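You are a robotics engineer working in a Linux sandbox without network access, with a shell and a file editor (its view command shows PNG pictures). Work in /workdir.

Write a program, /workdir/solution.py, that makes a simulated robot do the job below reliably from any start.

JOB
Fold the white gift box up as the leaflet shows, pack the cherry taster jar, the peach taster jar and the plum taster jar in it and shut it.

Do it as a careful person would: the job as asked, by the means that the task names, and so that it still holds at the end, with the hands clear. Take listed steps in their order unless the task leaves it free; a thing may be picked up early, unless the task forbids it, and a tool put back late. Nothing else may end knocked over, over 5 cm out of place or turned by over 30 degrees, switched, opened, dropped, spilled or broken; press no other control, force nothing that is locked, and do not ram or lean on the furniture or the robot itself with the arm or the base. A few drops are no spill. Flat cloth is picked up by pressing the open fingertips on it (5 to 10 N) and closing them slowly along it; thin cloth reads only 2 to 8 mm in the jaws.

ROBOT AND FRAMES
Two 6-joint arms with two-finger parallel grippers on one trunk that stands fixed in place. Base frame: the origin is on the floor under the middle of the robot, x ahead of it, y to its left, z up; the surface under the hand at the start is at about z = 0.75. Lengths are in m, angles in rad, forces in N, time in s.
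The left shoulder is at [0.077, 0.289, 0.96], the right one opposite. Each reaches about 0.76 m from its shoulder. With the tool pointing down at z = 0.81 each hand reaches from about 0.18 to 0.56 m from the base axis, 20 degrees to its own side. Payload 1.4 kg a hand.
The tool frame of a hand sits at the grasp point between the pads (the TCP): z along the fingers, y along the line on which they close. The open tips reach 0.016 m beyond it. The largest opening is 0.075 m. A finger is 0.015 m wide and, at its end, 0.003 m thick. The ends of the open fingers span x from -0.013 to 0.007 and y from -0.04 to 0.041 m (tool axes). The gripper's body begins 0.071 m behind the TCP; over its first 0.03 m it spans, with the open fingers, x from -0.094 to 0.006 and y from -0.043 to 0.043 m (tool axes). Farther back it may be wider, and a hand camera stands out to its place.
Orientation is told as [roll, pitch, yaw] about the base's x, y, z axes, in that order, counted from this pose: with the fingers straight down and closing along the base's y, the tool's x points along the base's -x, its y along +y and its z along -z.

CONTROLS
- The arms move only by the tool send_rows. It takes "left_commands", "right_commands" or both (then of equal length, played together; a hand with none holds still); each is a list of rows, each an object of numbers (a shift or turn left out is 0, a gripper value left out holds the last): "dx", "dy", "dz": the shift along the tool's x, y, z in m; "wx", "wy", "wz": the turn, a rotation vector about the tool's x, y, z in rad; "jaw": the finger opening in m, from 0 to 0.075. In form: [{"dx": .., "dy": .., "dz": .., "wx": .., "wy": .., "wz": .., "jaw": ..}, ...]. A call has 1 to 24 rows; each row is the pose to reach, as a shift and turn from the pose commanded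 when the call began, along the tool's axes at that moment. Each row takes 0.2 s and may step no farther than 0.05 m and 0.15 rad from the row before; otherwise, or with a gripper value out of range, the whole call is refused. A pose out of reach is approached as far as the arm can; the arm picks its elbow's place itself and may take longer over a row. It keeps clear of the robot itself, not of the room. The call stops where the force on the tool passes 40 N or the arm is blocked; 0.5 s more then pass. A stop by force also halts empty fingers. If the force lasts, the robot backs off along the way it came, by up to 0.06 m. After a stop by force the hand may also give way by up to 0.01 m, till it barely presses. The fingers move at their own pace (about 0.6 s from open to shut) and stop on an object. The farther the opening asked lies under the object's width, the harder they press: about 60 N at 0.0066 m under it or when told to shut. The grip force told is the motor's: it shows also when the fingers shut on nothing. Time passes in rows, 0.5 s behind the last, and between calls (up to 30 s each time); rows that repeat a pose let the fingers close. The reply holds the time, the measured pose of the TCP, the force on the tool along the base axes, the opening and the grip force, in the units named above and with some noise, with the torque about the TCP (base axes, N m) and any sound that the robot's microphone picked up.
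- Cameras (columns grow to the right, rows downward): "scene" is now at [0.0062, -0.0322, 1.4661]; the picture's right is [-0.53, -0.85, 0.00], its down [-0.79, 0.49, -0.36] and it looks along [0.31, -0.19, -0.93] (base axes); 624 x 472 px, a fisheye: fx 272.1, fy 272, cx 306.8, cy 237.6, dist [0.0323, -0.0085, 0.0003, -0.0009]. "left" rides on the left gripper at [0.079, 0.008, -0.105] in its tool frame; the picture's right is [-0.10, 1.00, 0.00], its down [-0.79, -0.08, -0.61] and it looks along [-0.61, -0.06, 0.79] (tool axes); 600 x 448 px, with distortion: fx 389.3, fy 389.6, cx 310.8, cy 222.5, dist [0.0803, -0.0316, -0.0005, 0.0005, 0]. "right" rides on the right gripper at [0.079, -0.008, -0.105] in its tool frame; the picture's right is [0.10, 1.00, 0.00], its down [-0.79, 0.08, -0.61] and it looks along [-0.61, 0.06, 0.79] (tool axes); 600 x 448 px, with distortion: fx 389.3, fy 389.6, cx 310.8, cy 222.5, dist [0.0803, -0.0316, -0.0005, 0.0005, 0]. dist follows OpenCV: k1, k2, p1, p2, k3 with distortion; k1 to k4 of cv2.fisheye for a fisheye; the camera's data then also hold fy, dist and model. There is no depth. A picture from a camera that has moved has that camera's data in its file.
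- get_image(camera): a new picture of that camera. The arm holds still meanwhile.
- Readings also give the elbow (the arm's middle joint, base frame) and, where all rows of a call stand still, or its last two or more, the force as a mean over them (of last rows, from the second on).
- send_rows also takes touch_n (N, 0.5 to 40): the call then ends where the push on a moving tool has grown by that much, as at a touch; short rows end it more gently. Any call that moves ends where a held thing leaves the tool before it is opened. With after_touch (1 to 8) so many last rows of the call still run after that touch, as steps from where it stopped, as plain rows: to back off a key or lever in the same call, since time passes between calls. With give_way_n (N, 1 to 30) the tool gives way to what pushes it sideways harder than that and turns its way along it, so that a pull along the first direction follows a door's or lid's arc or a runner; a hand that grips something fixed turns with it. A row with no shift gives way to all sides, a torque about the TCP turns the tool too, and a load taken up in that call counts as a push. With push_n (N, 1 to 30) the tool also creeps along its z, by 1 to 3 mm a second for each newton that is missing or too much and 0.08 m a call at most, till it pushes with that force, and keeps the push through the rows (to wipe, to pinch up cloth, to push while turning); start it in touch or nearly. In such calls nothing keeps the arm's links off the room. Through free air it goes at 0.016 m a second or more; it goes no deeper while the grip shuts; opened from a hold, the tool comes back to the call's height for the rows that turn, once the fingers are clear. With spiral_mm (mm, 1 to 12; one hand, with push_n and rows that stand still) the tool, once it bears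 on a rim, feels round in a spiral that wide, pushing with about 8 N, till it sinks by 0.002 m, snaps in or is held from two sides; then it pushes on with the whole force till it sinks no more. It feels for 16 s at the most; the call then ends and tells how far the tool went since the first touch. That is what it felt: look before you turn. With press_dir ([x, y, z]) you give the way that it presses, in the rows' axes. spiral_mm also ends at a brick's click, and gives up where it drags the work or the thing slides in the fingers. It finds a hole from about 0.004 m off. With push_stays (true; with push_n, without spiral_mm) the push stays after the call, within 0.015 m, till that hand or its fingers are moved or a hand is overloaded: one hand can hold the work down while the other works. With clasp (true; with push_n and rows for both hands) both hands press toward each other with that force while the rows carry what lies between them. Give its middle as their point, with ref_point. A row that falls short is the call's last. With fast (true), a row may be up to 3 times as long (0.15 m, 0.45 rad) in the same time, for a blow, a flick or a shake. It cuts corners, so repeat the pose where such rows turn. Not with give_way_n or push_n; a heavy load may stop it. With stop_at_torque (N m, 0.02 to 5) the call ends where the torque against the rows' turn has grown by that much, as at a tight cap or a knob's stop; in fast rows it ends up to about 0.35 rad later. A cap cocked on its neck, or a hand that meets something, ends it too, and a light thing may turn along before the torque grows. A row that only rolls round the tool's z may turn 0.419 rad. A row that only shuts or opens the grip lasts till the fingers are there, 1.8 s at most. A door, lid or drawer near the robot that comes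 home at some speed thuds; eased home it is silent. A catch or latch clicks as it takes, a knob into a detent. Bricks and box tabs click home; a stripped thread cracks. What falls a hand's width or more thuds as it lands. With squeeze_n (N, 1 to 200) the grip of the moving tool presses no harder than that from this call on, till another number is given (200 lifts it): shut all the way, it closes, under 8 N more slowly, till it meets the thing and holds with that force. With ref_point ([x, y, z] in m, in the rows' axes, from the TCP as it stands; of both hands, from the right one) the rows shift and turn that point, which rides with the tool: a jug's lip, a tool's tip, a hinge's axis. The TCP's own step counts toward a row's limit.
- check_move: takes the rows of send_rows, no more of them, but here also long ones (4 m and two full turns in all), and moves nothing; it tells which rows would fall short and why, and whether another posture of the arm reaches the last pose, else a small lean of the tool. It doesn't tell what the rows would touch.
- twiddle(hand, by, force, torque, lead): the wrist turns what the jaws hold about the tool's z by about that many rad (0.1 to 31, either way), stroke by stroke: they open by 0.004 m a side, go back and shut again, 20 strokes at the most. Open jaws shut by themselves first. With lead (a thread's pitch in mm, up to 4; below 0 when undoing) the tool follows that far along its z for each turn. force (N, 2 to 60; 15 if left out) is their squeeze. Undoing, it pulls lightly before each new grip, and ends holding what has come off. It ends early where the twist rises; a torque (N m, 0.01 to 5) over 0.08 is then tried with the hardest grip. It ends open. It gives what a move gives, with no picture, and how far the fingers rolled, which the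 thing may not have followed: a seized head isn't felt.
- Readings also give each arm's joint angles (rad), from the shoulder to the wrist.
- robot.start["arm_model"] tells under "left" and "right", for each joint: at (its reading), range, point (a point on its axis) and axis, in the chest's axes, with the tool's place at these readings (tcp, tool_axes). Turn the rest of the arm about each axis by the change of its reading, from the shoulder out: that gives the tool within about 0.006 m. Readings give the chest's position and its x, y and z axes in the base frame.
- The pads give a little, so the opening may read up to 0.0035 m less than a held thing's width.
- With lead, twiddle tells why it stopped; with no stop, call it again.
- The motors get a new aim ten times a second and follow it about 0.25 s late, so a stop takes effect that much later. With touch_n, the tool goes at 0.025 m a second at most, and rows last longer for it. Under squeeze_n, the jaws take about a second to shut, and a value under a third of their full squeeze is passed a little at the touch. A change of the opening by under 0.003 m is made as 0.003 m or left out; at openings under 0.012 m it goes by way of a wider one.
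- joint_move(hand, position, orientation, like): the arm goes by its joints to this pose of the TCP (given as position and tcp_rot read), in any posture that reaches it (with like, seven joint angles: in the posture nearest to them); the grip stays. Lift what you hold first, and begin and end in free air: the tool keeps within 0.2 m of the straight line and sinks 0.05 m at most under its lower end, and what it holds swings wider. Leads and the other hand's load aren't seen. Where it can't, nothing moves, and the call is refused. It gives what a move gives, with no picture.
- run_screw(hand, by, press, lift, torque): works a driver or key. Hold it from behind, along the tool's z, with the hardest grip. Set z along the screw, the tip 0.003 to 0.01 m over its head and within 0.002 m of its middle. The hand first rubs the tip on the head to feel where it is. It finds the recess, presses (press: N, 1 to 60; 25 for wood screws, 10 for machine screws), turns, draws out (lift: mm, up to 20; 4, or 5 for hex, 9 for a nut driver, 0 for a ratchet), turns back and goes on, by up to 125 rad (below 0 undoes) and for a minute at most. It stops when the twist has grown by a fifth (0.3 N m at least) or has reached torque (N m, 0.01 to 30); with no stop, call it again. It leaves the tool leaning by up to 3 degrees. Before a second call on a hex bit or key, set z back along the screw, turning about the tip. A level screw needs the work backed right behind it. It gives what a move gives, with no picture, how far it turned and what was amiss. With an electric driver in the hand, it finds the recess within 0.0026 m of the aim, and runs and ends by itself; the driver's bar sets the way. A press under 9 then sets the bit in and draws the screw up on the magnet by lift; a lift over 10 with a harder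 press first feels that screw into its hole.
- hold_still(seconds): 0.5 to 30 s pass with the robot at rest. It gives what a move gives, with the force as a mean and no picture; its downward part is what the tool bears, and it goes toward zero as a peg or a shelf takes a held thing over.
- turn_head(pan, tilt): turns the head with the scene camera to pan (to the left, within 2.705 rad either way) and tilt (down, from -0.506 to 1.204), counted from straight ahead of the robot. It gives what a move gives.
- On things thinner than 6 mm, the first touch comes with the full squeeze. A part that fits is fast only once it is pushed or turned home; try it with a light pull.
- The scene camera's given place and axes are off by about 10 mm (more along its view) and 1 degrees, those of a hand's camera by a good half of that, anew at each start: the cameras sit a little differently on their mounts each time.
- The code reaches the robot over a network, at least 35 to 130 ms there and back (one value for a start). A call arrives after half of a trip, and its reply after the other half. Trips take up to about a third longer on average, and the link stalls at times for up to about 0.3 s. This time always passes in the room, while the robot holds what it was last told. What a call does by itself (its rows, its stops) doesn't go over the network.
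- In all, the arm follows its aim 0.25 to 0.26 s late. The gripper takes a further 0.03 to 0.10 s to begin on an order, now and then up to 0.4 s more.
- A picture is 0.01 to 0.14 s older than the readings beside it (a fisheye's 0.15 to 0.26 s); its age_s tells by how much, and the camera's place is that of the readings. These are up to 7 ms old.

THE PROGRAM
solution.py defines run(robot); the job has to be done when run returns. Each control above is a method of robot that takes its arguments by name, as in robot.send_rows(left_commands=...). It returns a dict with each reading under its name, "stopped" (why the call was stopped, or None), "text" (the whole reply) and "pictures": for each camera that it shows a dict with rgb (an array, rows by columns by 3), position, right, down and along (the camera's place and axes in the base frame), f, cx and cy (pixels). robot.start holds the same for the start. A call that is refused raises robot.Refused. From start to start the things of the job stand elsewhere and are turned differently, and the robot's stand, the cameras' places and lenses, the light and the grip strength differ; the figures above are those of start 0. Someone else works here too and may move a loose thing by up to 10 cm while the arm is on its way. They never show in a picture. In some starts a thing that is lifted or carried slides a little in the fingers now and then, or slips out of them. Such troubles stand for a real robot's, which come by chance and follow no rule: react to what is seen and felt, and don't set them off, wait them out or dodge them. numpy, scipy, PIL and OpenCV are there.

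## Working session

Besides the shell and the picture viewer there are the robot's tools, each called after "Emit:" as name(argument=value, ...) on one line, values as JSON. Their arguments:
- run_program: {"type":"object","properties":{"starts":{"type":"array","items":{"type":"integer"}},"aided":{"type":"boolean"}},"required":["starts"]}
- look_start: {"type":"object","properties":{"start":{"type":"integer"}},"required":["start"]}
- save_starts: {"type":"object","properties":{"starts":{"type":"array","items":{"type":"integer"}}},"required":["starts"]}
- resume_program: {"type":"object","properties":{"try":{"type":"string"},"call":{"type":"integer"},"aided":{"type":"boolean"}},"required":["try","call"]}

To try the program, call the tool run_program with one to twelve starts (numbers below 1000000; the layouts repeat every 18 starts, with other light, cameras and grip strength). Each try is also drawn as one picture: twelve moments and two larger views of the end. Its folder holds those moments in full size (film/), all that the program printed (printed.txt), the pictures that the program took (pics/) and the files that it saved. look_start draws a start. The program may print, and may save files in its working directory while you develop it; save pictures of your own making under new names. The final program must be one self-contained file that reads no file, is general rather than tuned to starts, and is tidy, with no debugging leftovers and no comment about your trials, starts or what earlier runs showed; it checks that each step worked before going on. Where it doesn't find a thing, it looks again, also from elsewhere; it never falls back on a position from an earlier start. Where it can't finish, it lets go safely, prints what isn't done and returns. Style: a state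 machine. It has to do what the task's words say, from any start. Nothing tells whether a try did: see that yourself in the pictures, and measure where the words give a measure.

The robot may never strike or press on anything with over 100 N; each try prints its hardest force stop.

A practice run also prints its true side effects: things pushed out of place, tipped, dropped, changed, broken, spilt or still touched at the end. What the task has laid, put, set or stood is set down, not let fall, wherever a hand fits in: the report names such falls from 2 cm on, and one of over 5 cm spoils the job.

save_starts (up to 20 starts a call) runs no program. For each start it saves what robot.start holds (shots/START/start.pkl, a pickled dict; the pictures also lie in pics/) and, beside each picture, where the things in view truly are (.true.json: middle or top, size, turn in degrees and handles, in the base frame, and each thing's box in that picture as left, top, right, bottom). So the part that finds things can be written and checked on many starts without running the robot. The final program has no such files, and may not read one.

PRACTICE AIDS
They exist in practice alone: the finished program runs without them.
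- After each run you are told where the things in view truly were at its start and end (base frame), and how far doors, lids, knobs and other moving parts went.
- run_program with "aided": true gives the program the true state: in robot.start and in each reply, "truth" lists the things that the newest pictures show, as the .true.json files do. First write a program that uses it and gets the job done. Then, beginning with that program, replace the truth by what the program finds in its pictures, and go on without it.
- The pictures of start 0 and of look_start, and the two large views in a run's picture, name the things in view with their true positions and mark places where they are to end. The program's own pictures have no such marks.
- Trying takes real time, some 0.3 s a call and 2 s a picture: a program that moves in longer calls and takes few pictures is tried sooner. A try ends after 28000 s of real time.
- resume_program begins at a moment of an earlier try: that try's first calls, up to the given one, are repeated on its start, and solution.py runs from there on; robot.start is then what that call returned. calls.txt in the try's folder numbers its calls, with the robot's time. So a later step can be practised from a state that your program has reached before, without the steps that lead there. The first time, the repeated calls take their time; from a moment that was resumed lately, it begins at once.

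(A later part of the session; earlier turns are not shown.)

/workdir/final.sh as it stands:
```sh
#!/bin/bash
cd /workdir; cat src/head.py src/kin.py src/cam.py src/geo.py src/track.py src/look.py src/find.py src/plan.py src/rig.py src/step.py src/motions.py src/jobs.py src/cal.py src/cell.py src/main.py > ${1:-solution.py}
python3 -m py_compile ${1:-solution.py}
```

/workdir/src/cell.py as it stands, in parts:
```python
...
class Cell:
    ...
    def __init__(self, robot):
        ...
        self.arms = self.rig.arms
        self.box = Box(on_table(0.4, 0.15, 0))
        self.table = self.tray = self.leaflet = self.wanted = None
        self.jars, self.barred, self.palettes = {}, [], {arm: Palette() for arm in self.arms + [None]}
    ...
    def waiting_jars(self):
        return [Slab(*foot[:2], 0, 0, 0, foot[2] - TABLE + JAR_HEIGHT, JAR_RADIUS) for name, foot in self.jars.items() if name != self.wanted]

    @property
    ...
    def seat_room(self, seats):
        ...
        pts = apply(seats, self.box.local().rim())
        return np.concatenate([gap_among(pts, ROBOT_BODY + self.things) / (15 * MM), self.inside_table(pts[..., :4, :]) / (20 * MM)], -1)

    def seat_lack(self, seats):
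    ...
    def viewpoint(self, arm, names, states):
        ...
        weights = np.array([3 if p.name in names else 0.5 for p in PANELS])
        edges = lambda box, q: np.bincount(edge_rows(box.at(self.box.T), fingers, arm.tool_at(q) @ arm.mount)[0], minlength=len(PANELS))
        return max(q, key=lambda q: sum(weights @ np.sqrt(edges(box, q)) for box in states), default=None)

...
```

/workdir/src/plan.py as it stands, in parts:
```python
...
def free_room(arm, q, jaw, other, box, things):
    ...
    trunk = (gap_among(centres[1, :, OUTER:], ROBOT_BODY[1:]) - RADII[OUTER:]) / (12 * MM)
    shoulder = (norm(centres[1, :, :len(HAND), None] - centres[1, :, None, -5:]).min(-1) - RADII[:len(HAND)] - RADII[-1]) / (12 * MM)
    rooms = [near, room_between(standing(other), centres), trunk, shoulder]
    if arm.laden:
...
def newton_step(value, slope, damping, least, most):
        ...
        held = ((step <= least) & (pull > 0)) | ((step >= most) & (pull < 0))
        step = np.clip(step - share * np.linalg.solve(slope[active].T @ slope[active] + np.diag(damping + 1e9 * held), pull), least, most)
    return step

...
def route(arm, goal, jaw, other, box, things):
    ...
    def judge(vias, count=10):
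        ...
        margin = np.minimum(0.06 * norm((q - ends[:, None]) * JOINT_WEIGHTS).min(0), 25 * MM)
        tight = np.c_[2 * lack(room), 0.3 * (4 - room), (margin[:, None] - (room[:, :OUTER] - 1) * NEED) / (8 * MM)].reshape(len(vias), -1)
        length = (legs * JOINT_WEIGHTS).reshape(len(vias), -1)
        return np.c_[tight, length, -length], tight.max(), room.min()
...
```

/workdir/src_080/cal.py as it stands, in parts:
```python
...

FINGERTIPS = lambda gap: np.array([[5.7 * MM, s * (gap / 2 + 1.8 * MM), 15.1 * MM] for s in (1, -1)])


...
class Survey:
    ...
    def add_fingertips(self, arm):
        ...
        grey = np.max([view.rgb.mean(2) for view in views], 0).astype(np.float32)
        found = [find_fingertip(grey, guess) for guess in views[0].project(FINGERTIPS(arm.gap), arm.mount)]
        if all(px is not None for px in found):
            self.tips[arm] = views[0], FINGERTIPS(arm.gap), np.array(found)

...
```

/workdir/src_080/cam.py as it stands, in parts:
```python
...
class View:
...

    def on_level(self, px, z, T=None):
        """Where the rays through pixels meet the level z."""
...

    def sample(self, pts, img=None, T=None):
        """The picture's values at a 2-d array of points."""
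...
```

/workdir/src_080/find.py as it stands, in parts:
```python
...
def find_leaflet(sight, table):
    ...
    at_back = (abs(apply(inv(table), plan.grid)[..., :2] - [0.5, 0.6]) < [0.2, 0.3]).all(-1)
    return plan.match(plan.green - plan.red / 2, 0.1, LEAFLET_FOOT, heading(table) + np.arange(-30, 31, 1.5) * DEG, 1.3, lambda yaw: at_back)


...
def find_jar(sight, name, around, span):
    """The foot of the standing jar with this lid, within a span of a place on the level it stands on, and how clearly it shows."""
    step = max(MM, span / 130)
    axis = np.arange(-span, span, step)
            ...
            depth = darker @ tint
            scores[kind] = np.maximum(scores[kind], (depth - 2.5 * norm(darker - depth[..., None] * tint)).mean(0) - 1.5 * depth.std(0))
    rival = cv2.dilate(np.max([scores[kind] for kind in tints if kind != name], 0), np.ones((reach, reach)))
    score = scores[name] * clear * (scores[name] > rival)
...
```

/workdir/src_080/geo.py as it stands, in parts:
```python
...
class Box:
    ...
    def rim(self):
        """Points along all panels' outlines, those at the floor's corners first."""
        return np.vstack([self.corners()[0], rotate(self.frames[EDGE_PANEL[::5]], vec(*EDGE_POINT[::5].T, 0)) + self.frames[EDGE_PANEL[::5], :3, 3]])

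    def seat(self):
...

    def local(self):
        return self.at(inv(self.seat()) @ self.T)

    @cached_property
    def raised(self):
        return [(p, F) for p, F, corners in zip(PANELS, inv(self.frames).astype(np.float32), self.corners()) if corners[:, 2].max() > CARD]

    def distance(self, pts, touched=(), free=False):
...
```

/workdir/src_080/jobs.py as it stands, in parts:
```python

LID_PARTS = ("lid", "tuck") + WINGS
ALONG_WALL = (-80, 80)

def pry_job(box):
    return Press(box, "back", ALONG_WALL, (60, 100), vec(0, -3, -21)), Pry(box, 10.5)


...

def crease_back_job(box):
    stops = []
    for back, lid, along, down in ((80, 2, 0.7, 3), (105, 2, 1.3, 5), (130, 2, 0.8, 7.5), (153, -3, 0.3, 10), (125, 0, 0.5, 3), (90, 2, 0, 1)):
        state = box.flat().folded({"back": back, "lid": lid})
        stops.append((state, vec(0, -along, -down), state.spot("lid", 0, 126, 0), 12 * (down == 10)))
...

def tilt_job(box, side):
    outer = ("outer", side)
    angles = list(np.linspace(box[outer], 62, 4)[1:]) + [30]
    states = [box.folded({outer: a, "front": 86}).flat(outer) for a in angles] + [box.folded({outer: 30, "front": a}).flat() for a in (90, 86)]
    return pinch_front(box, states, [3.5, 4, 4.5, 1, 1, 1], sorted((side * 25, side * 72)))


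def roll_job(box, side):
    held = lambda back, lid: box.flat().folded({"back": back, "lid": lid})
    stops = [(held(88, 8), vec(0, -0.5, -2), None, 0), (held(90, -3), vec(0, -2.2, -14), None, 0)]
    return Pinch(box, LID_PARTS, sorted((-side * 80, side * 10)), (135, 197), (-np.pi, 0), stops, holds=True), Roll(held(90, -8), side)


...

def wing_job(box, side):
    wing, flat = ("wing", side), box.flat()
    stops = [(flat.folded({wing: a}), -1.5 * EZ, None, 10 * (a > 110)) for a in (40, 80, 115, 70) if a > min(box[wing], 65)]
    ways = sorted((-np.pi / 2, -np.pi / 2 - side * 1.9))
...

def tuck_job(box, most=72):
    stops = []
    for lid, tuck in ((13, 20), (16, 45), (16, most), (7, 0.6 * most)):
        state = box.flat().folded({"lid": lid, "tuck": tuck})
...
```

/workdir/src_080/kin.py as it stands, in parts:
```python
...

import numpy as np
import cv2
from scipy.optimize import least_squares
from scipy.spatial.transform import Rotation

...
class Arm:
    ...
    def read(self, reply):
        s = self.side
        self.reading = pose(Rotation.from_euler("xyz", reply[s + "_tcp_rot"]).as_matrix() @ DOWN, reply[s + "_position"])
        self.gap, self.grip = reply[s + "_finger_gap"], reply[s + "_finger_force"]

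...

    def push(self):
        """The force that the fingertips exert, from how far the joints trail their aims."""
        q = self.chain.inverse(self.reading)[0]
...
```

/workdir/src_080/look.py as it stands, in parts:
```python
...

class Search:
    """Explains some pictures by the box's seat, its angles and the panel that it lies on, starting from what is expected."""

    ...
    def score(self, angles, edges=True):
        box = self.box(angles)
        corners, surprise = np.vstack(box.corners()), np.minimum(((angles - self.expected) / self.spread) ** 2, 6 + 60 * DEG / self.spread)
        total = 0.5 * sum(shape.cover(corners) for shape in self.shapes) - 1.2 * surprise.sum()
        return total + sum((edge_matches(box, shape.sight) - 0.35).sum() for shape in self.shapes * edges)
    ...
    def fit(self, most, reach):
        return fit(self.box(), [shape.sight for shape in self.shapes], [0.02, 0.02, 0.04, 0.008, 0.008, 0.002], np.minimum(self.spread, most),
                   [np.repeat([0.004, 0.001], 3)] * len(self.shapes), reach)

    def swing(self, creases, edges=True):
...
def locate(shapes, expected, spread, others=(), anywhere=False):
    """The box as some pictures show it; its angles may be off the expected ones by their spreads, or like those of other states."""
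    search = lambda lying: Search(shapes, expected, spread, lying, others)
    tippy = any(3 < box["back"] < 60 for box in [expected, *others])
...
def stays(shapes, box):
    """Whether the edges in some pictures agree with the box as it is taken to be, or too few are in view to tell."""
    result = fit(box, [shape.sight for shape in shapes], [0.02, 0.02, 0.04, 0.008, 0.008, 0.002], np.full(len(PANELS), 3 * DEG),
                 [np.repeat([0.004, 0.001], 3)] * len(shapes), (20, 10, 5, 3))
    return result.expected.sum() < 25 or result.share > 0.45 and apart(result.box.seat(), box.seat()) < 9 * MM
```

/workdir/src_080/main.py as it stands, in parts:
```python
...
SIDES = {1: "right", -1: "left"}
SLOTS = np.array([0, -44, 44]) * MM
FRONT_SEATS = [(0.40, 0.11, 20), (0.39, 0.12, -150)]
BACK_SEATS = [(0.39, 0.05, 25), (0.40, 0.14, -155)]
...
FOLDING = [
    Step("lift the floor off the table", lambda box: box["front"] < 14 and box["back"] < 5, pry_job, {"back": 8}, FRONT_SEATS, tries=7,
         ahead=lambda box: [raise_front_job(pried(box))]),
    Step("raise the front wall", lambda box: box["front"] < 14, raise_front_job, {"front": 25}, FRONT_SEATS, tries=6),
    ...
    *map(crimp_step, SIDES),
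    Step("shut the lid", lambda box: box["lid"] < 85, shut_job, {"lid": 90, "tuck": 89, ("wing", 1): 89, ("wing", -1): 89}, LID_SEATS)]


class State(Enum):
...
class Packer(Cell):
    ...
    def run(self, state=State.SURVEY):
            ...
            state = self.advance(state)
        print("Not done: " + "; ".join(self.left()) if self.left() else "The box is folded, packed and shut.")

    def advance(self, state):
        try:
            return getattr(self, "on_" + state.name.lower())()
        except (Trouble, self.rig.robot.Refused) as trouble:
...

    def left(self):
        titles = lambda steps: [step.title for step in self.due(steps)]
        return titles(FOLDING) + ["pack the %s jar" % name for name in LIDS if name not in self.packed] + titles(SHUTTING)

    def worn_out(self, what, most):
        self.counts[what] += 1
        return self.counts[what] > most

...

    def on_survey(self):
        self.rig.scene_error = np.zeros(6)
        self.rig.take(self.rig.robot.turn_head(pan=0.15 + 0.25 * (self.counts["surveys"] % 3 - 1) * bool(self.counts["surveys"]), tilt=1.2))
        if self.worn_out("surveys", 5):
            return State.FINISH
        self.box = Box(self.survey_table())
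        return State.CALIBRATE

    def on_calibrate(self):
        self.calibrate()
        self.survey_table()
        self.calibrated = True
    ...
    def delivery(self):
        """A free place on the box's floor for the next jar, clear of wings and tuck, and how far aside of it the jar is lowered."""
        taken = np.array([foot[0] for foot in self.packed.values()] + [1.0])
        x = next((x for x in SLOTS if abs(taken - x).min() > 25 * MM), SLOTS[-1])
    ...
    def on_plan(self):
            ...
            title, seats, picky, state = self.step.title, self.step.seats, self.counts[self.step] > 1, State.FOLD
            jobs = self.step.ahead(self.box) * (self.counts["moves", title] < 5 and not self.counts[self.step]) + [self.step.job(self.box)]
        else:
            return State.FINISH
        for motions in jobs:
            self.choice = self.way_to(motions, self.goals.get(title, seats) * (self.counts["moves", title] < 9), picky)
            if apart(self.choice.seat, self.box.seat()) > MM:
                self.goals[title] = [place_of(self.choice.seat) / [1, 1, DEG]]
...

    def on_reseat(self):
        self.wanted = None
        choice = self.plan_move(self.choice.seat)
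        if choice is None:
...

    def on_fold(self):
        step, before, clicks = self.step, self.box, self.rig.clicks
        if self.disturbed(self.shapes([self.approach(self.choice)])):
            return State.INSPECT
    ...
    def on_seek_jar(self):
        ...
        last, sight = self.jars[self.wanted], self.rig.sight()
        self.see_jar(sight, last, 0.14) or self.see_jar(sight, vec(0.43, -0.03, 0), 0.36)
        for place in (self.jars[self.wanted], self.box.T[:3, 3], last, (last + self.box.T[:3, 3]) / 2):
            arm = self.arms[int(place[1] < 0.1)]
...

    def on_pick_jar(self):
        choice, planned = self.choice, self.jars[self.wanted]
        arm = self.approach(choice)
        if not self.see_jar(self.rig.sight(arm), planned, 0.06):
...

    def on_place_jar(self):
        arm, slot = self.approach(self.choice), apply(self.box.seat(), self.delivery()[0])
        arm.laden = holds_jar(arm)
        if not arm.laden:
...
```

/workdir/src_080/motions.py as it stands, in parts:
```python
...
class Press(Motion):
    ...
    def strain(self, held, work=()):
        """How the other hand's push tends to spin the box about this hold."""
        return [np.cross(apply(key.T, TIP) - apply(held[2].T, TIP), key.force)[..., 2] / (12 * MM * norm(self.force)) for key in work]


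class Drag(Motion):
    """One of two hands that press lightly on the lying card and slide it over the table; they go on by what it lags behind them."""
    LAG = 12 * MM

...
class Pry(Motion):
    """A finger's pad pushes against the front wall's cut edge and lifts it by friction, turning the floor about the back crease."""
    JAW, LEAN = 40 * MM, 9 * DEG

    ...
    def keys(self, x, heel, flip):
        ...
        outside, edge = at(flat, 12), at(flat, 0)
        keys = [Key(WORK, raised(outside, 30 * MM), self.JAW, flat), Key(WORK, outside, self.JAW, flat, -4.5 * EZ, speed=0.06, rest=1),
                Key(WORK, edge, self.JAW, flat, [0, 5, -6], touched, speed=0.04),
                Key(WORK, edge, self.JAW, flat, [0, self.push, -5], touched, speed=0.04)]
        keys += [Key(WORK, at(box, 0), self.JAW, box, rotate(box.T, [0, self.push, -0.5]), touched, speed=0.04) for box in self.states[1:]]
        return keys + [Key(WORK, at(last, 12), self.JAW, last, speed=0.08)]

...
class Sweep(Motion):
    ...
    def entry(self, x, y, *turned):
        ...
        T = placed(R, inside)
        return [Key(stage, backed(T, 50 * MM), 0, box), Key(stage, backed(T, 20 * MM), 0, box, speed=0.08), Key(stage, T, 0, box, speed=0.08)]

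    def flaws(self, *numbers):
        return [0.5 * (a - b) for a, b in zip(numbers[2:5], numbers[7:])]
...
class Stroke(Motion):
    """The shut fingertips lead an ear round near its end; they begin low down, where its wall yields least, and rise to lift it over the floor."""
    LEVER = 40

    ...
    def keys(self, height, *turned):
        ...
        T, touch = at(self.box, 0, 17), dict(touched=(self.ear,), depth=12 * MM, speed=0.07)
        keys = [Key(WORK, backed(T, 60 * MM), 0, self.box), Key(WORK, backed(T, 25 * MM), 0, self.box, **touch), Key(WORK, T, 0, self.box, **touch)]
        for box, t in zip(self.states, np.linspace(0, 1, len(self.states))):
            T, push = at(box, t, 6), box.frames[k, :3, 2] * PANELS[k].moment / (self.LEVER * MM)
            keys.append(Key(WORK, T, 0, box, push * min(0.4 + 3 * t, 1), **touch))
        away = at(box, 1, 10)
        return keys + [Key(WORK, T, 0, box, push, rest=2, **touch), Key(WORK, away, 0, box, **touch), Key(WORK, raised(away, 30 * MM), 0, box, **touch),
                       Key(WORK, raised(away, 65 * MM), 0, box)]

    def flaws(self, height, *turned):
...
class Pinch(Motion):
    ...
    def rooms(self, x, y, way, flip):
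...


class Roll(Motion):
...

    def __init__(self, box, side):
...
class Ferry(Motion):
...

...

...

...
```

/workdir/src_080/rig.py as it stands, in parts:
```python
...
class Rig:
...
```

```bash
cd /workdir; cp -r src src_081_pre; cat tools/edit.py; cat > /tmp/t1.py <<'EOF'
exec(open('/workdir/tools/edit.py').read())
import re
# unused members
s = open('/workdir/src/kin.py').read()
i = s.index('\n    def push(self):')
push = s[i:]
open('/workdir/src/kin.py', 'w').write(s[:i])
d = open('/workdir/src/dbg.py').read()
d += '\n\n' + '\n'.join(l[4:] for l in push.strip('\n').split('\n')) + '\n\n\nArm.push = push\n'
open('/workdir/src/dbg.py', 'w').write(d)
edit('kin.py', 'self.gap, self.grip = reply[s + "_finger_gap"], reply[s + "_finger_force"]', 'self.gap = reply[s + "_finger_gap"]',
 '''        s = self.side
        self.reading = pose(Rotation.from_euler("xyz", reply[s + "_tcp_rot"]).as_matrix() @ DOWN, reply[s + "_position"])
        self.gap = reply[s + "_finger_gap"]''',
 '''        R = Rotation.from_euler("xyz", reply[self.side + "_tcp_rot"]).as_matrix() @ DOWN
        self.reading, self.gap = pose(R, reply[self.side + "_position"]), reply[self.side + "_finger_gap"]''',
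 'import numpy as np\nimport cv2\n', 'import cv2\nimport numpy as np\n')
cut('cam.py', '    def on_level', '    def sample', '')
edit('rig.py', '''        name = arm.side if arm else "scene"
        self.picture = self.robot.get_image(camera=name)
        view = View(self.picture["pictures"][name])
''', '''        name = arm.side if arm else "scene"
        view = View(self.robot.get_image(camera=name)["pictures"][name])
''',
'''                self.take(self.robot.joint_move(hand=arm.side, position=T[:3, 3].tolist(), orientation=turned.tolist(), like=list(angles)))
''', '''                self.take(self.robot.joint_move(hand=arm.side, position=T[:3, 3].tolist(), orientation=turned.tolist(),
                                                like=list(angles)))
''')
edit('cal.py', '''FINGERTIPS = lambda gap: np.array([[5.7 * MM, s * (gap / 2 + 1.8 * MM), 15.1 * MM] for s in (1, -1)])
''', '''def finger_points(gap):
    """The corners of the fingertips that a hand's camera sees, in the tool frame."""
    return np.array([[5.7 * MM, s * (gap / 2 + 1.8 * MM), 15.1 * MM] for s in (1, -1)])
''', 'project(FINGERTIPS(arm.gap)', 'project(finger_points(arm.gap)', 'views[0], FINGERTIPS(arm.gap)', 'views[0], finger_points(arm.gap)')
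edit('geo.py', '''        return np.vstack([self.corners()[0], rotate(self.frames[EDGE_PANEL[::5]], vec(*EDGE_POINT[::5].T, 0)) + self.frames[EDGE_PANEL[::5], :3, 3]])
''', '''        frames = self.frames[EDGE_PANEL[::5]]
        return np.vstack([self.corners()[0], rotate(frames, vec(*EDGE_POINT[::5].T, 0)) + frames[:, :3, 3]])
''', '''        return [(p, F) for p, F, corners in zip(PANELS, inv(self.frames).astype(np.float32), self.corners()) if corners[:, 2].max() > CARD]
''', '''        """The panels that don't lie on the table, each with the pose that takes it back to the flat blank."""
        backs = inv(self.frames).astype(np.float32)
        return [(p, F) for p, F, corners in zip(PANELS, backs, self.corners()) if corners[:, 2].max() > CARD]
''', '''    def local(self):
''', '''    def local(self):
        """The box as it lies, in the frame of its seat."""
''')
edit('track.py', '''            for t in (np.arange(n) + 0.5) / max(n, 1):
                rows.append((k, *(a + t * (b - a)), *(sense * np.array([b[1] - a[1], a[0] - b[0]]) / length), i not in p.creases))
''', '''            normal = sense * np.array([b[1] - a[1], a[0] - b[0]]) / length
            for t in (np.arange(n) + 0.5) / max(n, 1):
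                rows.append((k, *(a + t * (b - a)), *normal, i not in p.creases))
''', '''    """The edge points that a camera at T should show: panel, place, outward and lengthwise direction, and what kind of edge it is."""
''', '''    """The edge points that a camera at T should show: panel, place, outward and lengthwise direction, and kind."""
''', '''    return [v[strong | cut] for v in (k, X, N, np.cross(frames[k, :3, 2], N), np.select([~strong, shaded], [FAINT, SHADED], BRIGHT))]
''', '''    kinds = np.select([~strong, shaded], [FAINT, SHADED], BRIGHT)
    return [v[strong | cut] for v in (k, X, N, np.cross(frames[k, :3, 2], N), kinds)]
''', '''        grab = lambda img, p: cv2.remap(img, p[..., 0], p[..., 1], cv2.INTER_LINEAR, borderMode=cv2.BORDER_REPLICATE)
        drop''', '''        drop''', '''class Sight:
''', '''def grab(img, px):
    return cv2.remap(img, px[..., 0], px[..., 1], cv2.INTER_LINEAR, borderMode=cv2.BORDER_REPLICATE)


class Sight:
''', '''class Fit:
''', '''class Fit:
    """A fitted box and cameras, and for each panel how many edge points were expected and how many found."""

''')
edit('look.py', '''        corners, surprise = np.vstack(box.corners()), np.minimum(((angles - self.expected) / self.spread) ** 2, 6 + 60 * DEG / self.spread)
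''', '''        corners = np.vstack(box.corners())
        surprise = np.minimum(((angles - self.expected) / self.spread) ** 2, 6 + 60 * DEG / self.spread)
''', '''        return fit(self.box(), [shape.sight for shape in self.shapes], [0.02, 0.02, 0.04, 0.008, 0.008, 0.002], np.minimum(self.spread, most),
                   [np.repeat([0.004, 0.001], 3)] * len(self.shapes), reach)
''', '''        return refit(self.box(), self.shapes, np.minimum(self.spread, most), reach)
''', '''    result = fit(box, [shape.sight for shape in shapes], [0.02, 0.02, 0.04, 0.008, 0.008, 0.002], np.full(len(PANELS), 3 * DEG),
                 [np.repeat([0.004, 0.001], 3)] * len(shapes), (20, 10, 5, 3))
''', '''    result = refit(box, shapes, np.full(len(PANELS), 3 * DEG), (20, 10, 5, 3))
''', '''class Search:
''', '''def refit(box, shapes, angle_sd, reach):
    """Fit a box that is roughly known to pictures from calibrated cameras."""
    pose_sd, camera_sd = [0.02, 0.02, 0.04, 0.008, 0.008, 0.002], np.repeat([0.004, 0.001], 3)
    return fit(box, [shape.sight for shape in shapes], pose_sd, angle_sd, [camera_sd] * len(shapes), reach)


class Search:
''', '''    """The box as some pictures show it; its angles may be off the expected ones by their spreads, or like those of other states."""
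''', '''    """The box as some pictures show it; its angles may be off the expected ones by their spreads, or be another state's."""
''')
edit('find.py', '''    return plan.match(plan.green - plan.red / 2, 0.1, LEAFLET_FOOT, heading(table) + np.arange(-30, 31, 1.5) * DEG, 1.3, lambda yaw: at_back)
''', '''    yaws = heading(table) + np.arange(-30, 31, 1.5) * DEG
    return plan.match(plan.green - plan.red / 2, 0.1, LEAFLET_FOOT, yaws, 1.3, lambda yaw: at_back)
''', '''    """The foot of the standing jar with this lid, within a span of a place on the level it stands on, and how clearly it shows."""
''', '''    """How clearly the standing jar with this lid shows within a span of a place on its level, and where its foot is."""
''', '''            scores[kind] = np.maximum(scores[kind], (depth - 2.5 * norm(darker - depth[..., None] * tint)).mean(0) - 1.5 * depth.std(0))
''', '''            off_tint = norm(darker - depth[..., None] * tint)
            scores[kind] = np.maximum(scores[kind], (depth - 2.5 * off_tint).mean(0) - 1.5 * depth.std(0))
''')
edit('plan.py', '''    shoulder = (norm(centres[1, :, :len(HAND), None] - centres[1, :, None, -5:]).min(-1) - RADII[:len(HAND)] - RADII[-1]) / (12 * MM)
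''', '''    to_upper_arm = norm(centres[1, :, :len(HAND), None] - centres[1, :, None, -5:]).min(-1)
    shoulder = (to_upper_arm - RADII[:len(HAND)] - RADII[-1]) / (12 * MM)
''', '''        step = np.clip(step - share * np.linalg.solve(slope[active].T @ slope[active] + np.diag(damping + 1e9 * held), pull), least, most)
''', '''        curvature = slope[active].T @ slope[active] + np.diag(damping + 1e9 * held)
        step = np.clip(step - share * np.linalg.solve(curvature, pull), least, most)
''', '''        tight = np.c_[2 * lack(room), 0.3 * (4 - room), (margin[:, None] - (room[:, :OUTER] - 1) * NEED) / (8 * MM)].reshape(len(vias), -1)
''', '''        wanting = (margin[:, None] - (room[:, :OUTER] - 1) * NEED) / (8 * MM)
        tight = np.c_[2 * lack(room), 0.3 * (4 - room), wanting].reshape(len(vias), -1)
''')
edit('step.py', '''        return q, give, np.vstack([leeway / 0.07, arm.leeway(q + give) / 0.07, (78 * MM - lag) / (7 * MM), borne, (1.3 - jumps) / 0.25]).T
''', '''        rooms = [leeway / 0.07, arm.leeway(q + give) / 0.07, (78 * MM - lag) / (7 * MM), borne, (1.3 - jumps) / 0.25]
        return q, give, np.vstack(rooms).T
''')
edit('jobs.py', '''    stops = []
    for back, lid, along, down in ((80, 2, 0.7, 3), (105, 2, 1.3, 5), (130, 2, 0.8, 7.5), (153, -3, 0.3, 10), (125, 0, 0.5, 3), (90, 2, 0, 1)):
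''', '''    way = (80, 2, 0.7, 3), (105, 2, 1.3, 5), (130, 2, 0.8, 7.5), (153, -3, 0.3, 10), (125, 0, 0.5, 3), (90, 2, 0, 1)
    stops = []
    for back, lid, along, down in way:
''', '''    states = [box.folded({outer: a, "front": 86}).flat(outer) for a in angles] + [box.folded({outer: 30, "front": a}).flat() for a in (90, 86)]
''', '''    states = [box.folded({outer: a, "front": 86}).flat(outer) for a in angles]
    states += [box.folded({outer: 30, "front": a}).flat() for a in (90, 86)]
''', '''    return Pinch(box, LID_PARTS, sorted((-side * 80, side * 10)), (135, 197), (-np.pi, 0), stops, holds=True), Roll(held(90, -8), side)
''', '''    hold = Pinch(box, LID_PARTS, sorted((-side * 80, side * 10)), (135, 197), (-np.pi, 0), stops, holds=True)
    return hold, Roll(held(90, -8), side)
''', '''LID_PARTS = ''', '''# ---------------------------------------------------------------- the motions that make up each piece of work

LID_PARTS = ''', '''def pry_job(box):
''', '''def pry_job(box):
    """Hold the back wall down and lift the front edge, so that a finger can get under the front wall."""
''', '''def crease_back_job(box):
''', '''def crease_back_job(box):
    """Take the lid and lead the back wall far past upright, so that it stands when it has sprung back."""
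''', '''def tilt_job(box, side):
''', '''def tilt_job(box, side):
    """Take the front wall and tip the box onto a side flap, so that the table folds the flap up."""
''', '''def roll_job(box, side):
''', '''def roll_job(box, side):
    """Hold the box by its lid, with the back wall upright, and roll a side flap over the ears."""
''', '''def wing_job(box, side):
''', '''def wing_job(box, side):
    """Hold the far side wall down, take a wing and fold it past upright."""
''', '''def tuck_job(box, most=72):
''', '''def tuck_job(box, most=72):
    """Take the tuck and fold it part way."""
''')
edit('motions.py', '''        return [np.cross(apply(key.T, TIP) - apply(held[2].T, TIP), key.force)[..., 2] / (12 * MM * norm(self.force)) for key in work]
''', '''        hold, borne = apply(held[2].T, TIP), 12 * MM * norm(self.force)
        return [np.cross(apply(key.T, TIP) - hold, key.force)[..., 2] / borne for key in work]
''', '''    """One of two hands that press lightly on the lying card and slide it over the table; they go on by what it lags behind them."""
''', '''    """One of two hands that press lightly on the lying card and slide it over the table; they go on by what it lags."""
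''', '''    """A finger's pad pushes against the front wall's cut edge and lifts it by friction, turning the floor about the back crease."""
''', '''    """A finger's pad pushes on the front wall's cut edge and lifts it by friction, turning the floor about the back crease."""
''', '''        keys = [Key(WORK, raised(outside, 30 * MM), self.JAW, flat), Key(WORK, outside, self.JAW, flat, -4.5 * EZ, speed=0.06, rest=1),
''', '''        keys = [Key(WORK, raised(outside, 30 * MM), self.JAW, flat),
                Key(WORK, outside, self.JAW, flat, -4.5 * EZ, speed=0.06, rest=1),
''', '''        keys += [Key(WORK, at(box, 0), self.JAW, box, rotate(box.T, [0, self.push, -0.5]), touched, speed=0.04) for box in self.states[1:]]
''', '''        for box in self.states[1:]:
            keys.append(Key(WORK, at(box, 0), self.JAW, box, rotate(box.T, [0, self.push, -0.5]), touched, speed=0.04))
''', '''        return [Key(stage, backed(T, 50 * MM), 0, box), Key(stage, backed(T, 20 * MM), 0, box, speed=0.08), Key(stage, T, 0, box, speed=0.08)]
''', '''        return [Key(stage, backed(T, 50 * MM), 0, box), Key(stage, backed(T, 20 * MM), 0, box, speed=0.08),
                Key(stage, T, 0, box, speed=0.08)]
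''', '''    """The shut fingertips lead an ear round near its end; they begin low down, where its wall yields least, and rise to lift it over the floor."""
''', '''    """The shut fingertips lead an ear round near its end.

    They begin low down, where its wall yields least, and rise to lift it over the floor.
    """
''', '''        keys = [Key(WORK, backed(T, 60 * MM), 0, self.box), Key(WORK, backed(T, 25 * MM), 0, self.box, **touch), Key(WORK, T, 0, self.box, **touch)]
''', '''        keys = [Key(WORK, backed(T, 60 * MM), 0, self.box), Key(WORK, backed(T, 25 * MM), 0, self.box, **touch),
                Key(WORK, T, 0, self.box, **touch)]
''', '''        return keys + [Key(WORK, T, 0, box, push, rest=2, **touch), Key(WORK, away, 0, box, **touch), Key(WORK, raised(away, 30 * MM), 0, box, **touch),
                       Key(WORK, raised(away, 65 * MM), 0, box)]
''', '''        return keys + [Key(WORK, T, 0, box, push, rest=2, **touch), Key(WORK, away, 0, box, **touch),
                       Key(WORK, raised(away, 30 * MM), 0, box, **touch), Key(WORK, raised(away, 65 * MM), 0, box)]
''', '''        return [inside(self.panels, x + d * np.cos(way), y + d * np.sin(way)) / 5 for d in (-8, 12)] + [(abs(x) - 14) / 7] * ("front" in self.panels)
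''', '''        notch = [(abs(x) - 14) / 7] if "front" in self.panels else []
        return [inside(self.panels, x + d * np.cos(way), y + d * np.sin(way)) / 5 for d in (-8, 12)] + notch
''', '''    """One finger raises a side flap and rolls it over; the other comes down outside it, and the two work its tab into the slot."""
''', '''    """One finger raises a side flap and rolls it over; the other comes down outside it, and the two work its tab home."""
''', '''    WAY = [((60, 10, 10), 14 * MM, 2.0, 0), ((88, 13, 13), 45 * MM, 2.2, 0), ((90, 30, 22), WIDE, 4.0, 0), ((90, 48, 32), WIDE, 3.5, 1),
           ((90, 60, 45), WIDE, 0, 4.5), ((90, 68, 52), 46 * MM, 0, 4.5), ((90, 80, 65), 30 * MM, 0, 4)]
''', '''    WAY = [((60, 10, 10), 14 * MM, 2.0, 0), ((88, 13, 13), 45 * MM, 2.2, 0), ((90, 30, 22), WIDE, 4.0, 0),
           ((90, 48, 32), WIDE, 3.5, 1), ((90, 60, 45), WIDE, 0, 4.5), ((90, 68, 52), 46 * MM, 0, 4.5),
           ((90, 80, 65), 30 * MM, 0, 4)]
''', '''                     holding(raised(beside, 6 * MM), speed=0.04, rest=1, exact=True), holding(raised(T, 4 * MM), speed=0.03, rest=1, exact=True),
                     holding(T, -2.5 * EZ, speed=0.03, rest=2), Key(WORK, T, held + 10 * MM, self.box, speed=0.03, rest=3),
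''', '''                     holding(raised(beside, 6 * MM), speed=0.04, rest=1, exact=True),
                     holding(raised(T, 4 * MM), speed=0.03, rest=1, exact=True),
                     holding(T, -2.5 * EZ, speed=0.03, rest=2), Key(WORK, T, held + 10 * MM, self.box, speed=0.03, rest=3),
''', '''            x, y, _ = np.moveaxis(self.panel.pivot / MM + lever * self.panel.out + np.multiply.outer(place, abs(self.panel.axis)), -1, 0)
''', '''            along = np.multiply.outer(place, abs(self.panel.axis))
            x, y, _ = np.moveaxis(self.panel.pivot / MM + lever * self.panel.out + along, -1, 0)
''', '''            keys.append(Key(WORK, T, jaw, box, push * self.push, **touch, rest=3 * (angle > 90), dwell=8 * (step is self.way[-1])))
''', '''            pause = dict(rest=3 * (angle > 90), dwell=8 * (step is self.way[-1]))
            keys.append(Key(WORK, T, jaw, box, push * self.push, **touch, **pause))
''', '''    """The fingers squeeze the tuck toward the lid, lead it in behind the front wall and let it go; one of them pushes the lid down."""
    # Lid and tuck; for the fingers on the tuck and on the lid, the distance from the ridge and from the card; the push forward and down.
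''', '''    """The fingers squeeze the tuck toward the lid, lead it in behind the front wall and let it go; one pushes the lid down."""
    # Lid and tuck; for the fingers on the tuck and on the lid, the distance from the ridge and from the card;
    # the push forward and down.
''', '''            R = turn(vec(slope, 0, 0)) @ tool_turn(first_lean + t * (last_lean - first_lean), 0, 0) @ turn(vec(0, 0, np.pi * (flip < 0)))
''', '''            lean = first_lean + t * (last_lean - first_lean)
            R = turn(vec(slope, 0, 0)) @ tool_turn(lean, 0, 0) @ turn(vec(0, 0, np.pi * (flip < 0)))
''')
edit('cell.py', '''        self.box = Box(on_table(0.4, 0.15, 0))
''', '''        self.box = Box(on_table(0, 0, 0))
''', '''        return [Slab(*foot[:2], 0, 0, 0, foot[2] - TABLE + JAR_HEIGHT, JAR_RADIUS) for name, foot in self.jars.items() if name != self.wanted]
''', '''        feet = [foot for name, foot in self.jars.items() if name != self.wanted]
        return [Slab(*foot[:2], 0, 0, 0, foot[2] - TABLE + JAR_HEIGHT, JAR_RADIUS) for foot in feet]
''', '''        return np.concatenate([gap_among(pts, ROBOT_BODY + self.things) / (15 * MM), self.inside_table(pts[..., :4, :]) / (20 * MM)], -1)
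''', '''        clear, inside_edge = gap_among(pts, ROBOT_BODY + self.things), self.inside_table(pts[..., :4, :])
        return np.concatenate([clear / (15 * MM), inside_edge / (20 * MM)], -1)
''', '''        edges = lambda box, q: np.bincount(edge_rows(box.at(self.box.T), fingers, arm.tool_at(q) @ arm.mount)[0], minlength=len(PANELS))
        return''', '''
        def edges(box, q):
            panels = edge_rows(box.at(self.box.T), fingers, arm.tool_at(q) @ arm.mount)[0]
            return np.bincount(panels, minlength=len(PANELS))

        return''')
edit('main.py', '''    Step("lift the floor off the table", lambda box: box["front"] < 14 and box["back"] < 5, pry_job, {"back": 8}, FRONT_SEATS, tries=7,
         ahead=''', '''    Step("lift the floor off the table", lambda box: box["front"] < 14 and box["back"] < 5, pry_job, {"back": 8}, FRONT_SEATS,
         tries=7, ahead=''', '''    Step("shut the lid", lambda box: box["lid"] < 85, shut_job, {"lid": 90, "tuck": 89, ("wing", 1): 89, ("wing", -1): 89}, LID_SEATS)]
''', '''    Step("shut the lid", lambda box: box["lid"] < 85, shut_job,
         {"lid": 90, "tuck": 89, ("wing", 1): 89, ("wing", -1): 89}, LID_SEATS)]
''', '''        self.rig.take(self.rig.robot.turn_head(pan=0.15 + 0.25 * (self.counts["surveys"] % 3 - 1) * bool(self.counts["surveys"]), tilt=1.2))
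        if self.worn_out("surveys", 5):
            return State.FINISH
''', '''        if self.worn_out("surveys", len(PANS)):
            return State.FINISH
        self.rig.take(self.rig.robot.turn_head(pan=PANS[self.counts["surveys"] - 1], tilt=1.2))
''', '''    def on_survey(self):
''', '''    def on_survey(self):
        """Find the things on the table; each further attempt looks with the head turned differently."""
''', '''    def on_calibrate(self):
''', '''    def on_calibrate(self):
        """Calibrate on the flat blank, and find the other things again with the corrected scene camera."""
''', '''        """A free place on the box's floor for the next jar, clear of wings and tuck, and how far aside of it the jar is lowered."""
''', '''        """A free place on the box's floor for the next jar, clear of wings and tuck, and how far aside of it to lower it."""
''', '''            jobs = self.step.ahead(self.box) * (self.counts["moves", title] < 5 and not self.counts[self.step]) + [self.step.job(self.box)]
''', '''            look_ahead = self.counts["moves", title] < 5 and not self.counts[self.step]
            jobs = (self.step.ahead(self.box) if look_ahead else []) + [self.step.job(self.box)]
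''', '''            self.choice = self.way_to(motions, self.goals.get(title, seats) * (self.counts["moves", title] < 9), picky)
''', '''            self.choice = self.way_to(motions, self.goals.get(title, seats) if self.counts["moves", title] < 9 else [], picky)
''', '''SLOTS = np.array([0, -44, 44]) * MM
''', '''PANS = 0.15, 0.4, -0.1, 0.15, 0.4
WORKSPACE = vec(0.43, -0.03, 0)
SLOTS = np.array([0, -44, 44]) * MM
# Where in their reach (x, y, yaw in degrees) the two arms have most room for each kind of work.
''', '''        self.see_jar(sight, last, 0.14) or self.see_jar(sight, vec(0.43, -0.03, 0), 0.36)
''', '''        if not self.see_jar(sight, last, 0.14):
            self.see_jar(sight, WORKSPACE, 0.36)
''', '''    def on_reseat(self):
''', '''    def on_reseat(self):
        """Move the box toward the seat that the next piece of work needs; a seat that it can't reach is barred."""
''', '''    def on_fold(self):
''', '''    def on_fold(self):
        """Play the planned step, unless the box has been moved meanwhile."""
''', '''    def on_pick_jar(self):
''', '''    def on_pick_jar(self):
        """Look at the jar from just above it, take it and check the grip."""
''', '''    def on_place_jar(self):
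''', '''    def on_place_jar(self):
        """Check the grip and the box's place, stand the jar in the box and look whether it is there."""
''', '''        print("Not done: " + "; ".join(self.left()) if self.left() else "The box is folded, packed and shut.")
''', '''        left = self.left()
        print("Not done: " + "; ".join(left) if left else "The box is folded, packed and shut.")
''', '''    def left(self):
''', '''    def left(self):
        """What is still to do."""
''', '''    def worn_out(self, what, most):
''', '''    def worn_out(self, what, most):
        """Count one more attempt at something; tells whether that was one too many."""
''', '''    def advance(self, state):
''', '''    def advance(self, state):
        """Carry out one state; trouble leads to recovery, and trouble that keeps coming to the finish."""
''')
EOF
python3 /tmp/t1.py && ./final.sh /tmp/final.py && awk 'length>130 {print FILENAME": "FNR": "length}' src/{head,kin,cam,geo,track,look,find,plan,rig,step,motions,jobs,cal,cell,main}.py; python3 -m pyflakes /tmp/final.py 2>&1 | head; wc /tmp/final.py; grep -n "FINGERTIPS\|\.picture\b\|on_level" -r tools/*.py src/*.py | head
```

```text
def edit(f,*pairs):
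    s=open('/workdir/src/'+f).read()
    for a,b in zip(pairs[::2],pairs[1::2]):
        assert a in s,(f,a)
        s=s.replace(a,b)
    open('/workdir/src/'+f,'w').write(s)
def cut(f,a,b,new):
    s=open('/workdir/src/'+f).read()
    i=s.index(a); j=len(s) if b is None else s.index(b,i)
    open('/workdir/src/'+f,'w').write(s[:i]+new+s[j:])
python3.13: No module named pyflakes
  2626  16740 130960 /tmp/final.py
```

```bash
cd /workdir; python3 - <<'EOF'
exec(open('/workdir/tools/edit.py').read())
edit('main.py', 'PANS = 0.15, 0.4, -0.1, 0.15, 0.4', 'PANS = 0.15, 0.15, 0.4, -0.1, 0.15',
 'each further attempt looks with the head turned differently.', 'if that keeps failing, the head looks from other pans.')
EOF
./final.sh /tmp/final.py; cat > tools/lint.py <<'EOF'
import ast, sys, builtins, symtable, re
src = open(sys.argv[1]).read()
top = symtable.symtable(src, 'f', 'exec')
glob = {s.get_name() for s in top.get_symbols() if s.is_assigned() or s.is_imported() or s.is_namespace()}
used = set()
def walk(t):
    for s in t.get_symbols():
        if s.is_referenced() and (s.is_global() or t is top):
            used.add(s.get_name())
            if s.get_name() not in glob and not hasattr(builtins, s.get_name()): print('undefined', s.get_name(), t.get_name())
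        if t.get_type() == 'function' and s.is_local() and not s.is_referenced() and not s.is_parameter() and s.get_name() != '_':
            if not any(s.get_name() in [x.get_name() for x in c.get_symbols()] for c in t.get_children()): print('unused local', s.get_name(), t.get_name())
    for c in t.get_children(): walk(c)
walk(top)
print('unused globals', glob - used)
tree = ast.parse(src)
attrs = {n.attr for n in ast.walk(tree) if isinstance(n, ast.Attribute) and isinstance(n.ctx, ast.Load)}
sets = {n.attr for n in ast.walk(tree) if isinstance(n, ast.Attribute) and isinstance(n.ctx, ast.Store)}
meths = {f.name for c in ast.walk(tree) if isinstance(c, ast.ClassDef) for f in c.body if isinstance(f, ast.FunctionDef)}
print('unused attrs', sets - attrs, 'methods', {m for m in meths - attrs if not m.startswith(('on_', '__'))})
EOF
python3 tools/lint.py /tmp/final.py; cat tools/ideal.py | head -60; (OMP_NUM_THREADS=1 timeout 500 python3 tools/ideal.py 10 2>&1 | tail -40)
```

```text
unused local cover slide
unused local beside blank_outline
unused local label find_jar
unused local lid find_jar
unused local shoulder balls
unused local back balls
unused local first follow
unused local stage moments
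unused local hand moments
unused local hold strain
unused local borne strain
unused local start keys
unused local end keys
unused local flat wing_job
unused local grey add_fingertips
unused local unheard due
unused local untried due
unused local curls part_way
unused globals {'run', 'ear_step'}
unused attrs set() methods set()
# the state machine with ideal outcomes, for seats and reach
exec(open('/workdir/tools/common.py').read())
class Ideal(Packer):
    def on_inspect(self):
        b=self.box; lying='back' if 2<b['back']<35 else 'floor'
        f=Box(np.eye(4),b.angles).flat(lying); self.box=f.at(b.seat()@f.T)
        if self.real:
            for arm in sorted(self.arms,key=lambda arm:-arm.tool[2,3]):
                g=None if arm.laden else self.viewpoint(arm,self.loose,[self.box])
                if g is None: self.park(arm); self.log.append('noview')
                else: self.travel(arm,g,keep_other=False)
        return State.PLAN
    def shapes(self,arms): return None
    def disturbed(self,s): return False
    def approach(self,ch):
        if self.real: return Packer.approach(self,ch)
        return ch.arms[0]
    def park(self,*arms):
        if self.real: Packer.park(self,*arms)
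    def perform(self,ch):
        if self.real: return Packer.perform(self,ch)
        seat=self.box.seat()
        for k in ch.keys[0]:
            if k.box: self.box=k.box.at(seat@k.box.T)
    def on_fold(self):
        ch=self.choice; self.log.append('%s%s:%s%.0f/%.1f'%('!'*(not ch.good),'+'.join(short(k) for k in list(self.step.outcome)[:1]),ch.arms[0].side[0],ch.cost,ch.room))
        if not ch.good and VERBOSE: explain(ch)
        r=Packer.on_fold(self)
        if self.step.latches: self.clicked.add(self.step)
        return r
    def plan_move(self,goal):
        ch=Packer.plan_move(self,goal)
        if ch is None: self.log.append("NOMOVE"); return None
        end=self.box.seat()@[k.box for k in ch.keys[0] if k.box][-1].T
        st=np.array([self.box.seat()@k.box.seat() for k in ch.keys[0] if k.box]); room=self.seat_room(st).min()
        self.log.append('>(%.2f,%.2f,%d)%s%s'%(*end[:2,3],heading(end)/DEG,'~'*int(apart(end,goal)>0.01),'' if room>0.5 else 'ROOM%.1f'%room)); return ch
    def on_pick_jar(self):
        ch=self.choice; self.log.append('%sjar:%s%.0f/%.1f'%('!'*(not ch.good),ch.arms[0].side[0],ch.cost,ch.room))
        if not ch.good and VERBOSE: explain(ch)
        self.packed[self.wanted]=self.delivery()[0]; del self.jars[self.wanted]; return State.PLAN
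    def worn_out(self,w,m): return Packer.worn_out(self,w,m)
def layout(s,real=False):
    c=cell_from('/workdir/runs/076_start31/cp52.pkl',Ideal); c.real=real; c.log=[]
    d=pickle.load(open(f'/workdir/surveys/{s}.pkl','rb')); c.rig.sight=lambda:load_sight(d['view'],d['T'],d['hidden'])
    c.real=False; c.box=Box(c.survey_table()); c.real=real; return c
if __name__=='__main__' and len(sys.argv)>1:
    VERBOSE=int(os.environ.get('V',0))
    for s in map(int,sys.argv[1:]):
        c=layout(s,bool(os.environ.get('REAL'))); t=time.time(); c.counts['troubles']=22; c.run(State.PLAN)
        print('== %d %.0fs moves %d sim %.0f:'%(s,time.time()-t,sum(x[0]=='>' for x in c.log),c.rig.robot.robot.clock),' '.join(c.log),flush=True)
The box is folded, packed and shut.
== 10 135s moves 12 sim 0: >(0.40,0.19,-21)~ >(0.41,0.16,8) B:l0/1.6 F:l3/0.8 >(0.39,0.08,30) B:r1/1.1 F:l3/1.1 >(0.45,0.13,-7) B:l0/1.5 >(0.35,0.12,-87) rfe:l22/0.8 >(0.36,0.15,-112) rbe:l22/0.8 lfe:r13/0.9 >(0.32,0.06,-99) lbe:r18/0.7 rO:r1/0.7 lO:l0/1.4 >(0.35,0.06,-81) rO:l17/0.6 >(0.36,-0.02,-93) lO:r15/0.7 >(0.37,0.06,-124) jar:r5/0.8 jar:r6/0.7 jar:r5/0.8 >(0.35,0.02,-87) rW:l3/1.0 lW:r5/0.7 >(0.37,0.06,-121) TK:r3/0.6 TK:l1/1.6 rW:l18/0.6 lW:r15/0.8 L:r0/1.6
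```

```bash
cd /workdir; cat tools/common.py | head -60; cat tools/surveytest.py | head -40; ls runs | tail -5; ls runs/080* | head -20
```

```text
import sys,pickle,json,glob,os
for _f in ('kin','cam','geo','track','look','find','plan','rig','step','motions','jobs','cal','cell','main','dbg'): exec(open(f'/workdir/src/{_f}.py').read())
np.set_printoptions(precision=3,suppress=True,linewidth=200)
def start(s): return pickle.load(open(f'/workdir/shots/{s}/start.pkl','rb'))
from PIL import Image
def loadpic(f):
    d=json.load(open(f.replace('.png','.json'))); d['rgb']=np.array(Image.open(f).convert('RGB')); return View(d)
def save(img,f='view/a.png'): Image.fromarray(img).save('/workdir/'+f)
def tile(ims,cols=3,scale=1):
    h=max(i.shape[0] for i in ims); w=max(i.shape[1] for i in ims); cols=min(cols,len(ims))
    M=np.zeros((h*((len(ims)+cols-1)//cols),w*cols,3),np.uint8)
    for i,im in enumerate(ims): M[h*(i//cols):h*(i//cols)+im.shape[0],w*(i%cols):w*(i%cols)+im.shape[1]]=im
    return M if scale==1 else cv2.resize(M,None,fx=scale,fy=scale,interpolation=cv2.INTER_AREA if scale<1 else cv2.INTER_CUBIC)
def overlay(v,box,T,im=None,col=(0,255,0),text=''):
    im=v.rgb.copy() if im is None else im
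    k,X=visible_edges(box,v,T)[:2]
    if len(k):
        for p in v.project(X,T): cv2.circle(im,(int(round(p[0]*4)),int(round(p[1]*4))),4,col,-1,cv2.LINE_AA,2)
    cv2.putText(im,text,(3,14),0,0.5,(255,255,0),1)
    return im
exec(open('/workdir/tools/fake.py').read())
def cell_from(f,cls=None):
    d=pickle.load(open(f,'rb')); fk=Fake(0)
    for k,v in zip(('left','right'),d['arms']): fk.T[k]=v[3]; fk.gap[k]=v[4]
    return restore(fk,d,cls)
def load_sight(d,T,hidden):
    v=View.__new__(View); v.__dict__.update(d); s=Sight(v,T,np.zeros((0,4))); s.hidden=hidden.astype(np.float32); return s
def load_look(f):
    d=pickle.load(open(f,'rb')); sights=[]
    for v,T,h in d['sights']:
        v=dict(v,rgb=cv2.imdecode(v['rgb'],1)); sights.append(load_sight(v,T,np.frombuffer(zlib.decompress(h),bool).reshape(v['rgb'].shape[:2])))
    run=os.path.dirname(f); n=int(re.findall(r'\d+',os.path.basename(f))[0])
    cps=sorted(glob.glob(run+'/cp*.pkl'),key=lambda g:abs(int(re.findall(r'\d+',os.path.basename(g))[0])-n))
    d['cell']=cell_from(cps[0]); d['sights']=sights; d['expected']=Box(*d['expected']); TRUE.clear(); TRUE.update(d['true']); d['truth']=true_box()
    return d
def numbered(pat): return sorted(glob.glob(pat),key=lambda g:(os.path.dirname(g),int(re.findall(r'\d+',os.path.basename(g))[0])))
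def pic_file(run,st,call):
    d=f'/workdir/runs/{run}_start{st}'; calls=[int(l.split()[0]) for l in open(d+'/calls.txt') if 'get_image' in l]
    fs=[f for f in numbered(d+'/pics/*.png')][3:]
    return fs[calls.index(call)]
def rgb_of(f): return np.array(Image.open(f).convert('RGB'))
exec(open('/workdir/tools/common.py').read())
def load_survey(i):
    d=pickle.load(open(f'/workdir/surveys/{i}.pkl','rb')); return load_sight(d['view'],d['T'],d['hidden'])
def draw(s,table,foot,tray,seat,txt):
    p=Plan(s,0); im=np.clip(np.exp(np.stack([p.red,p.green,p.blue],-1))*1.2,0,255).astype(np.uint8).copy()
    def dots(T,o,col):
        for q in apply(T,np.c_[o[0],np.zeros(len(o[0]))]): cv2.circle(im,(int((q[1]-p.YS[0])/p.STEP),int((q[0]-p.XS[0])/p.STEP)),1,col,-1)
    dots(table,TABLE_CORNER,(0,255,0)); dots(foot,LEAFLET_FOOT,(255,0,255)); dots(tray,TRAY_OUTLINE,(0,255,255))
    im=im[::-1,::-1].copy(); cv2.putText(im,txt,(3,14),0,0.45,(255,255,0),1); return im
if __name__=='__main__':
    ims=[]
    for i in range(18):
        s=load_survey(i); c,tray=find_tray(s); d,seat=find_blank(s); a,table=find_table(s,seat,tray); b,foot=find_leaflet(s,table)
        t='%d T%.2f L%.2f R%.2f B%.2f'%(i,a,b,c,d)
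        print(t,place_of(table)/[1,1,DEG],place_of(inv(table)@foot)/[1,1,DEG],place_of(inv(table)@seat)[:2],place_of(inv(table)@tray)[:2])
        ims.append(draw(s,table,foot,tray,seat,t))
    save(tile(ims,4))
079_start53
080_start67
080_start69
080_start70
080_start71
runs/080_start67:
calls.txt
cp112.pkl
cp128.pkl
cp144.pkl
cp160.pkl
cp177.pkl
cp191.pkl
cp208.pkl
cp225.pkl
cp242.pkl
cp257.pkl
cp272.pkl
cp291.pkl
cp306.pkl
cp321.pkl
cp338.pkl
cp353.pkl
cp370.pkl
cp385.pkl
```

```bash
cd /workdir; ./final.sh && cp -r src src_081 && cp solution.py final_081.py; grep -n "truth\|pickle\|open(" solution.py
```

```text
(no output)
```

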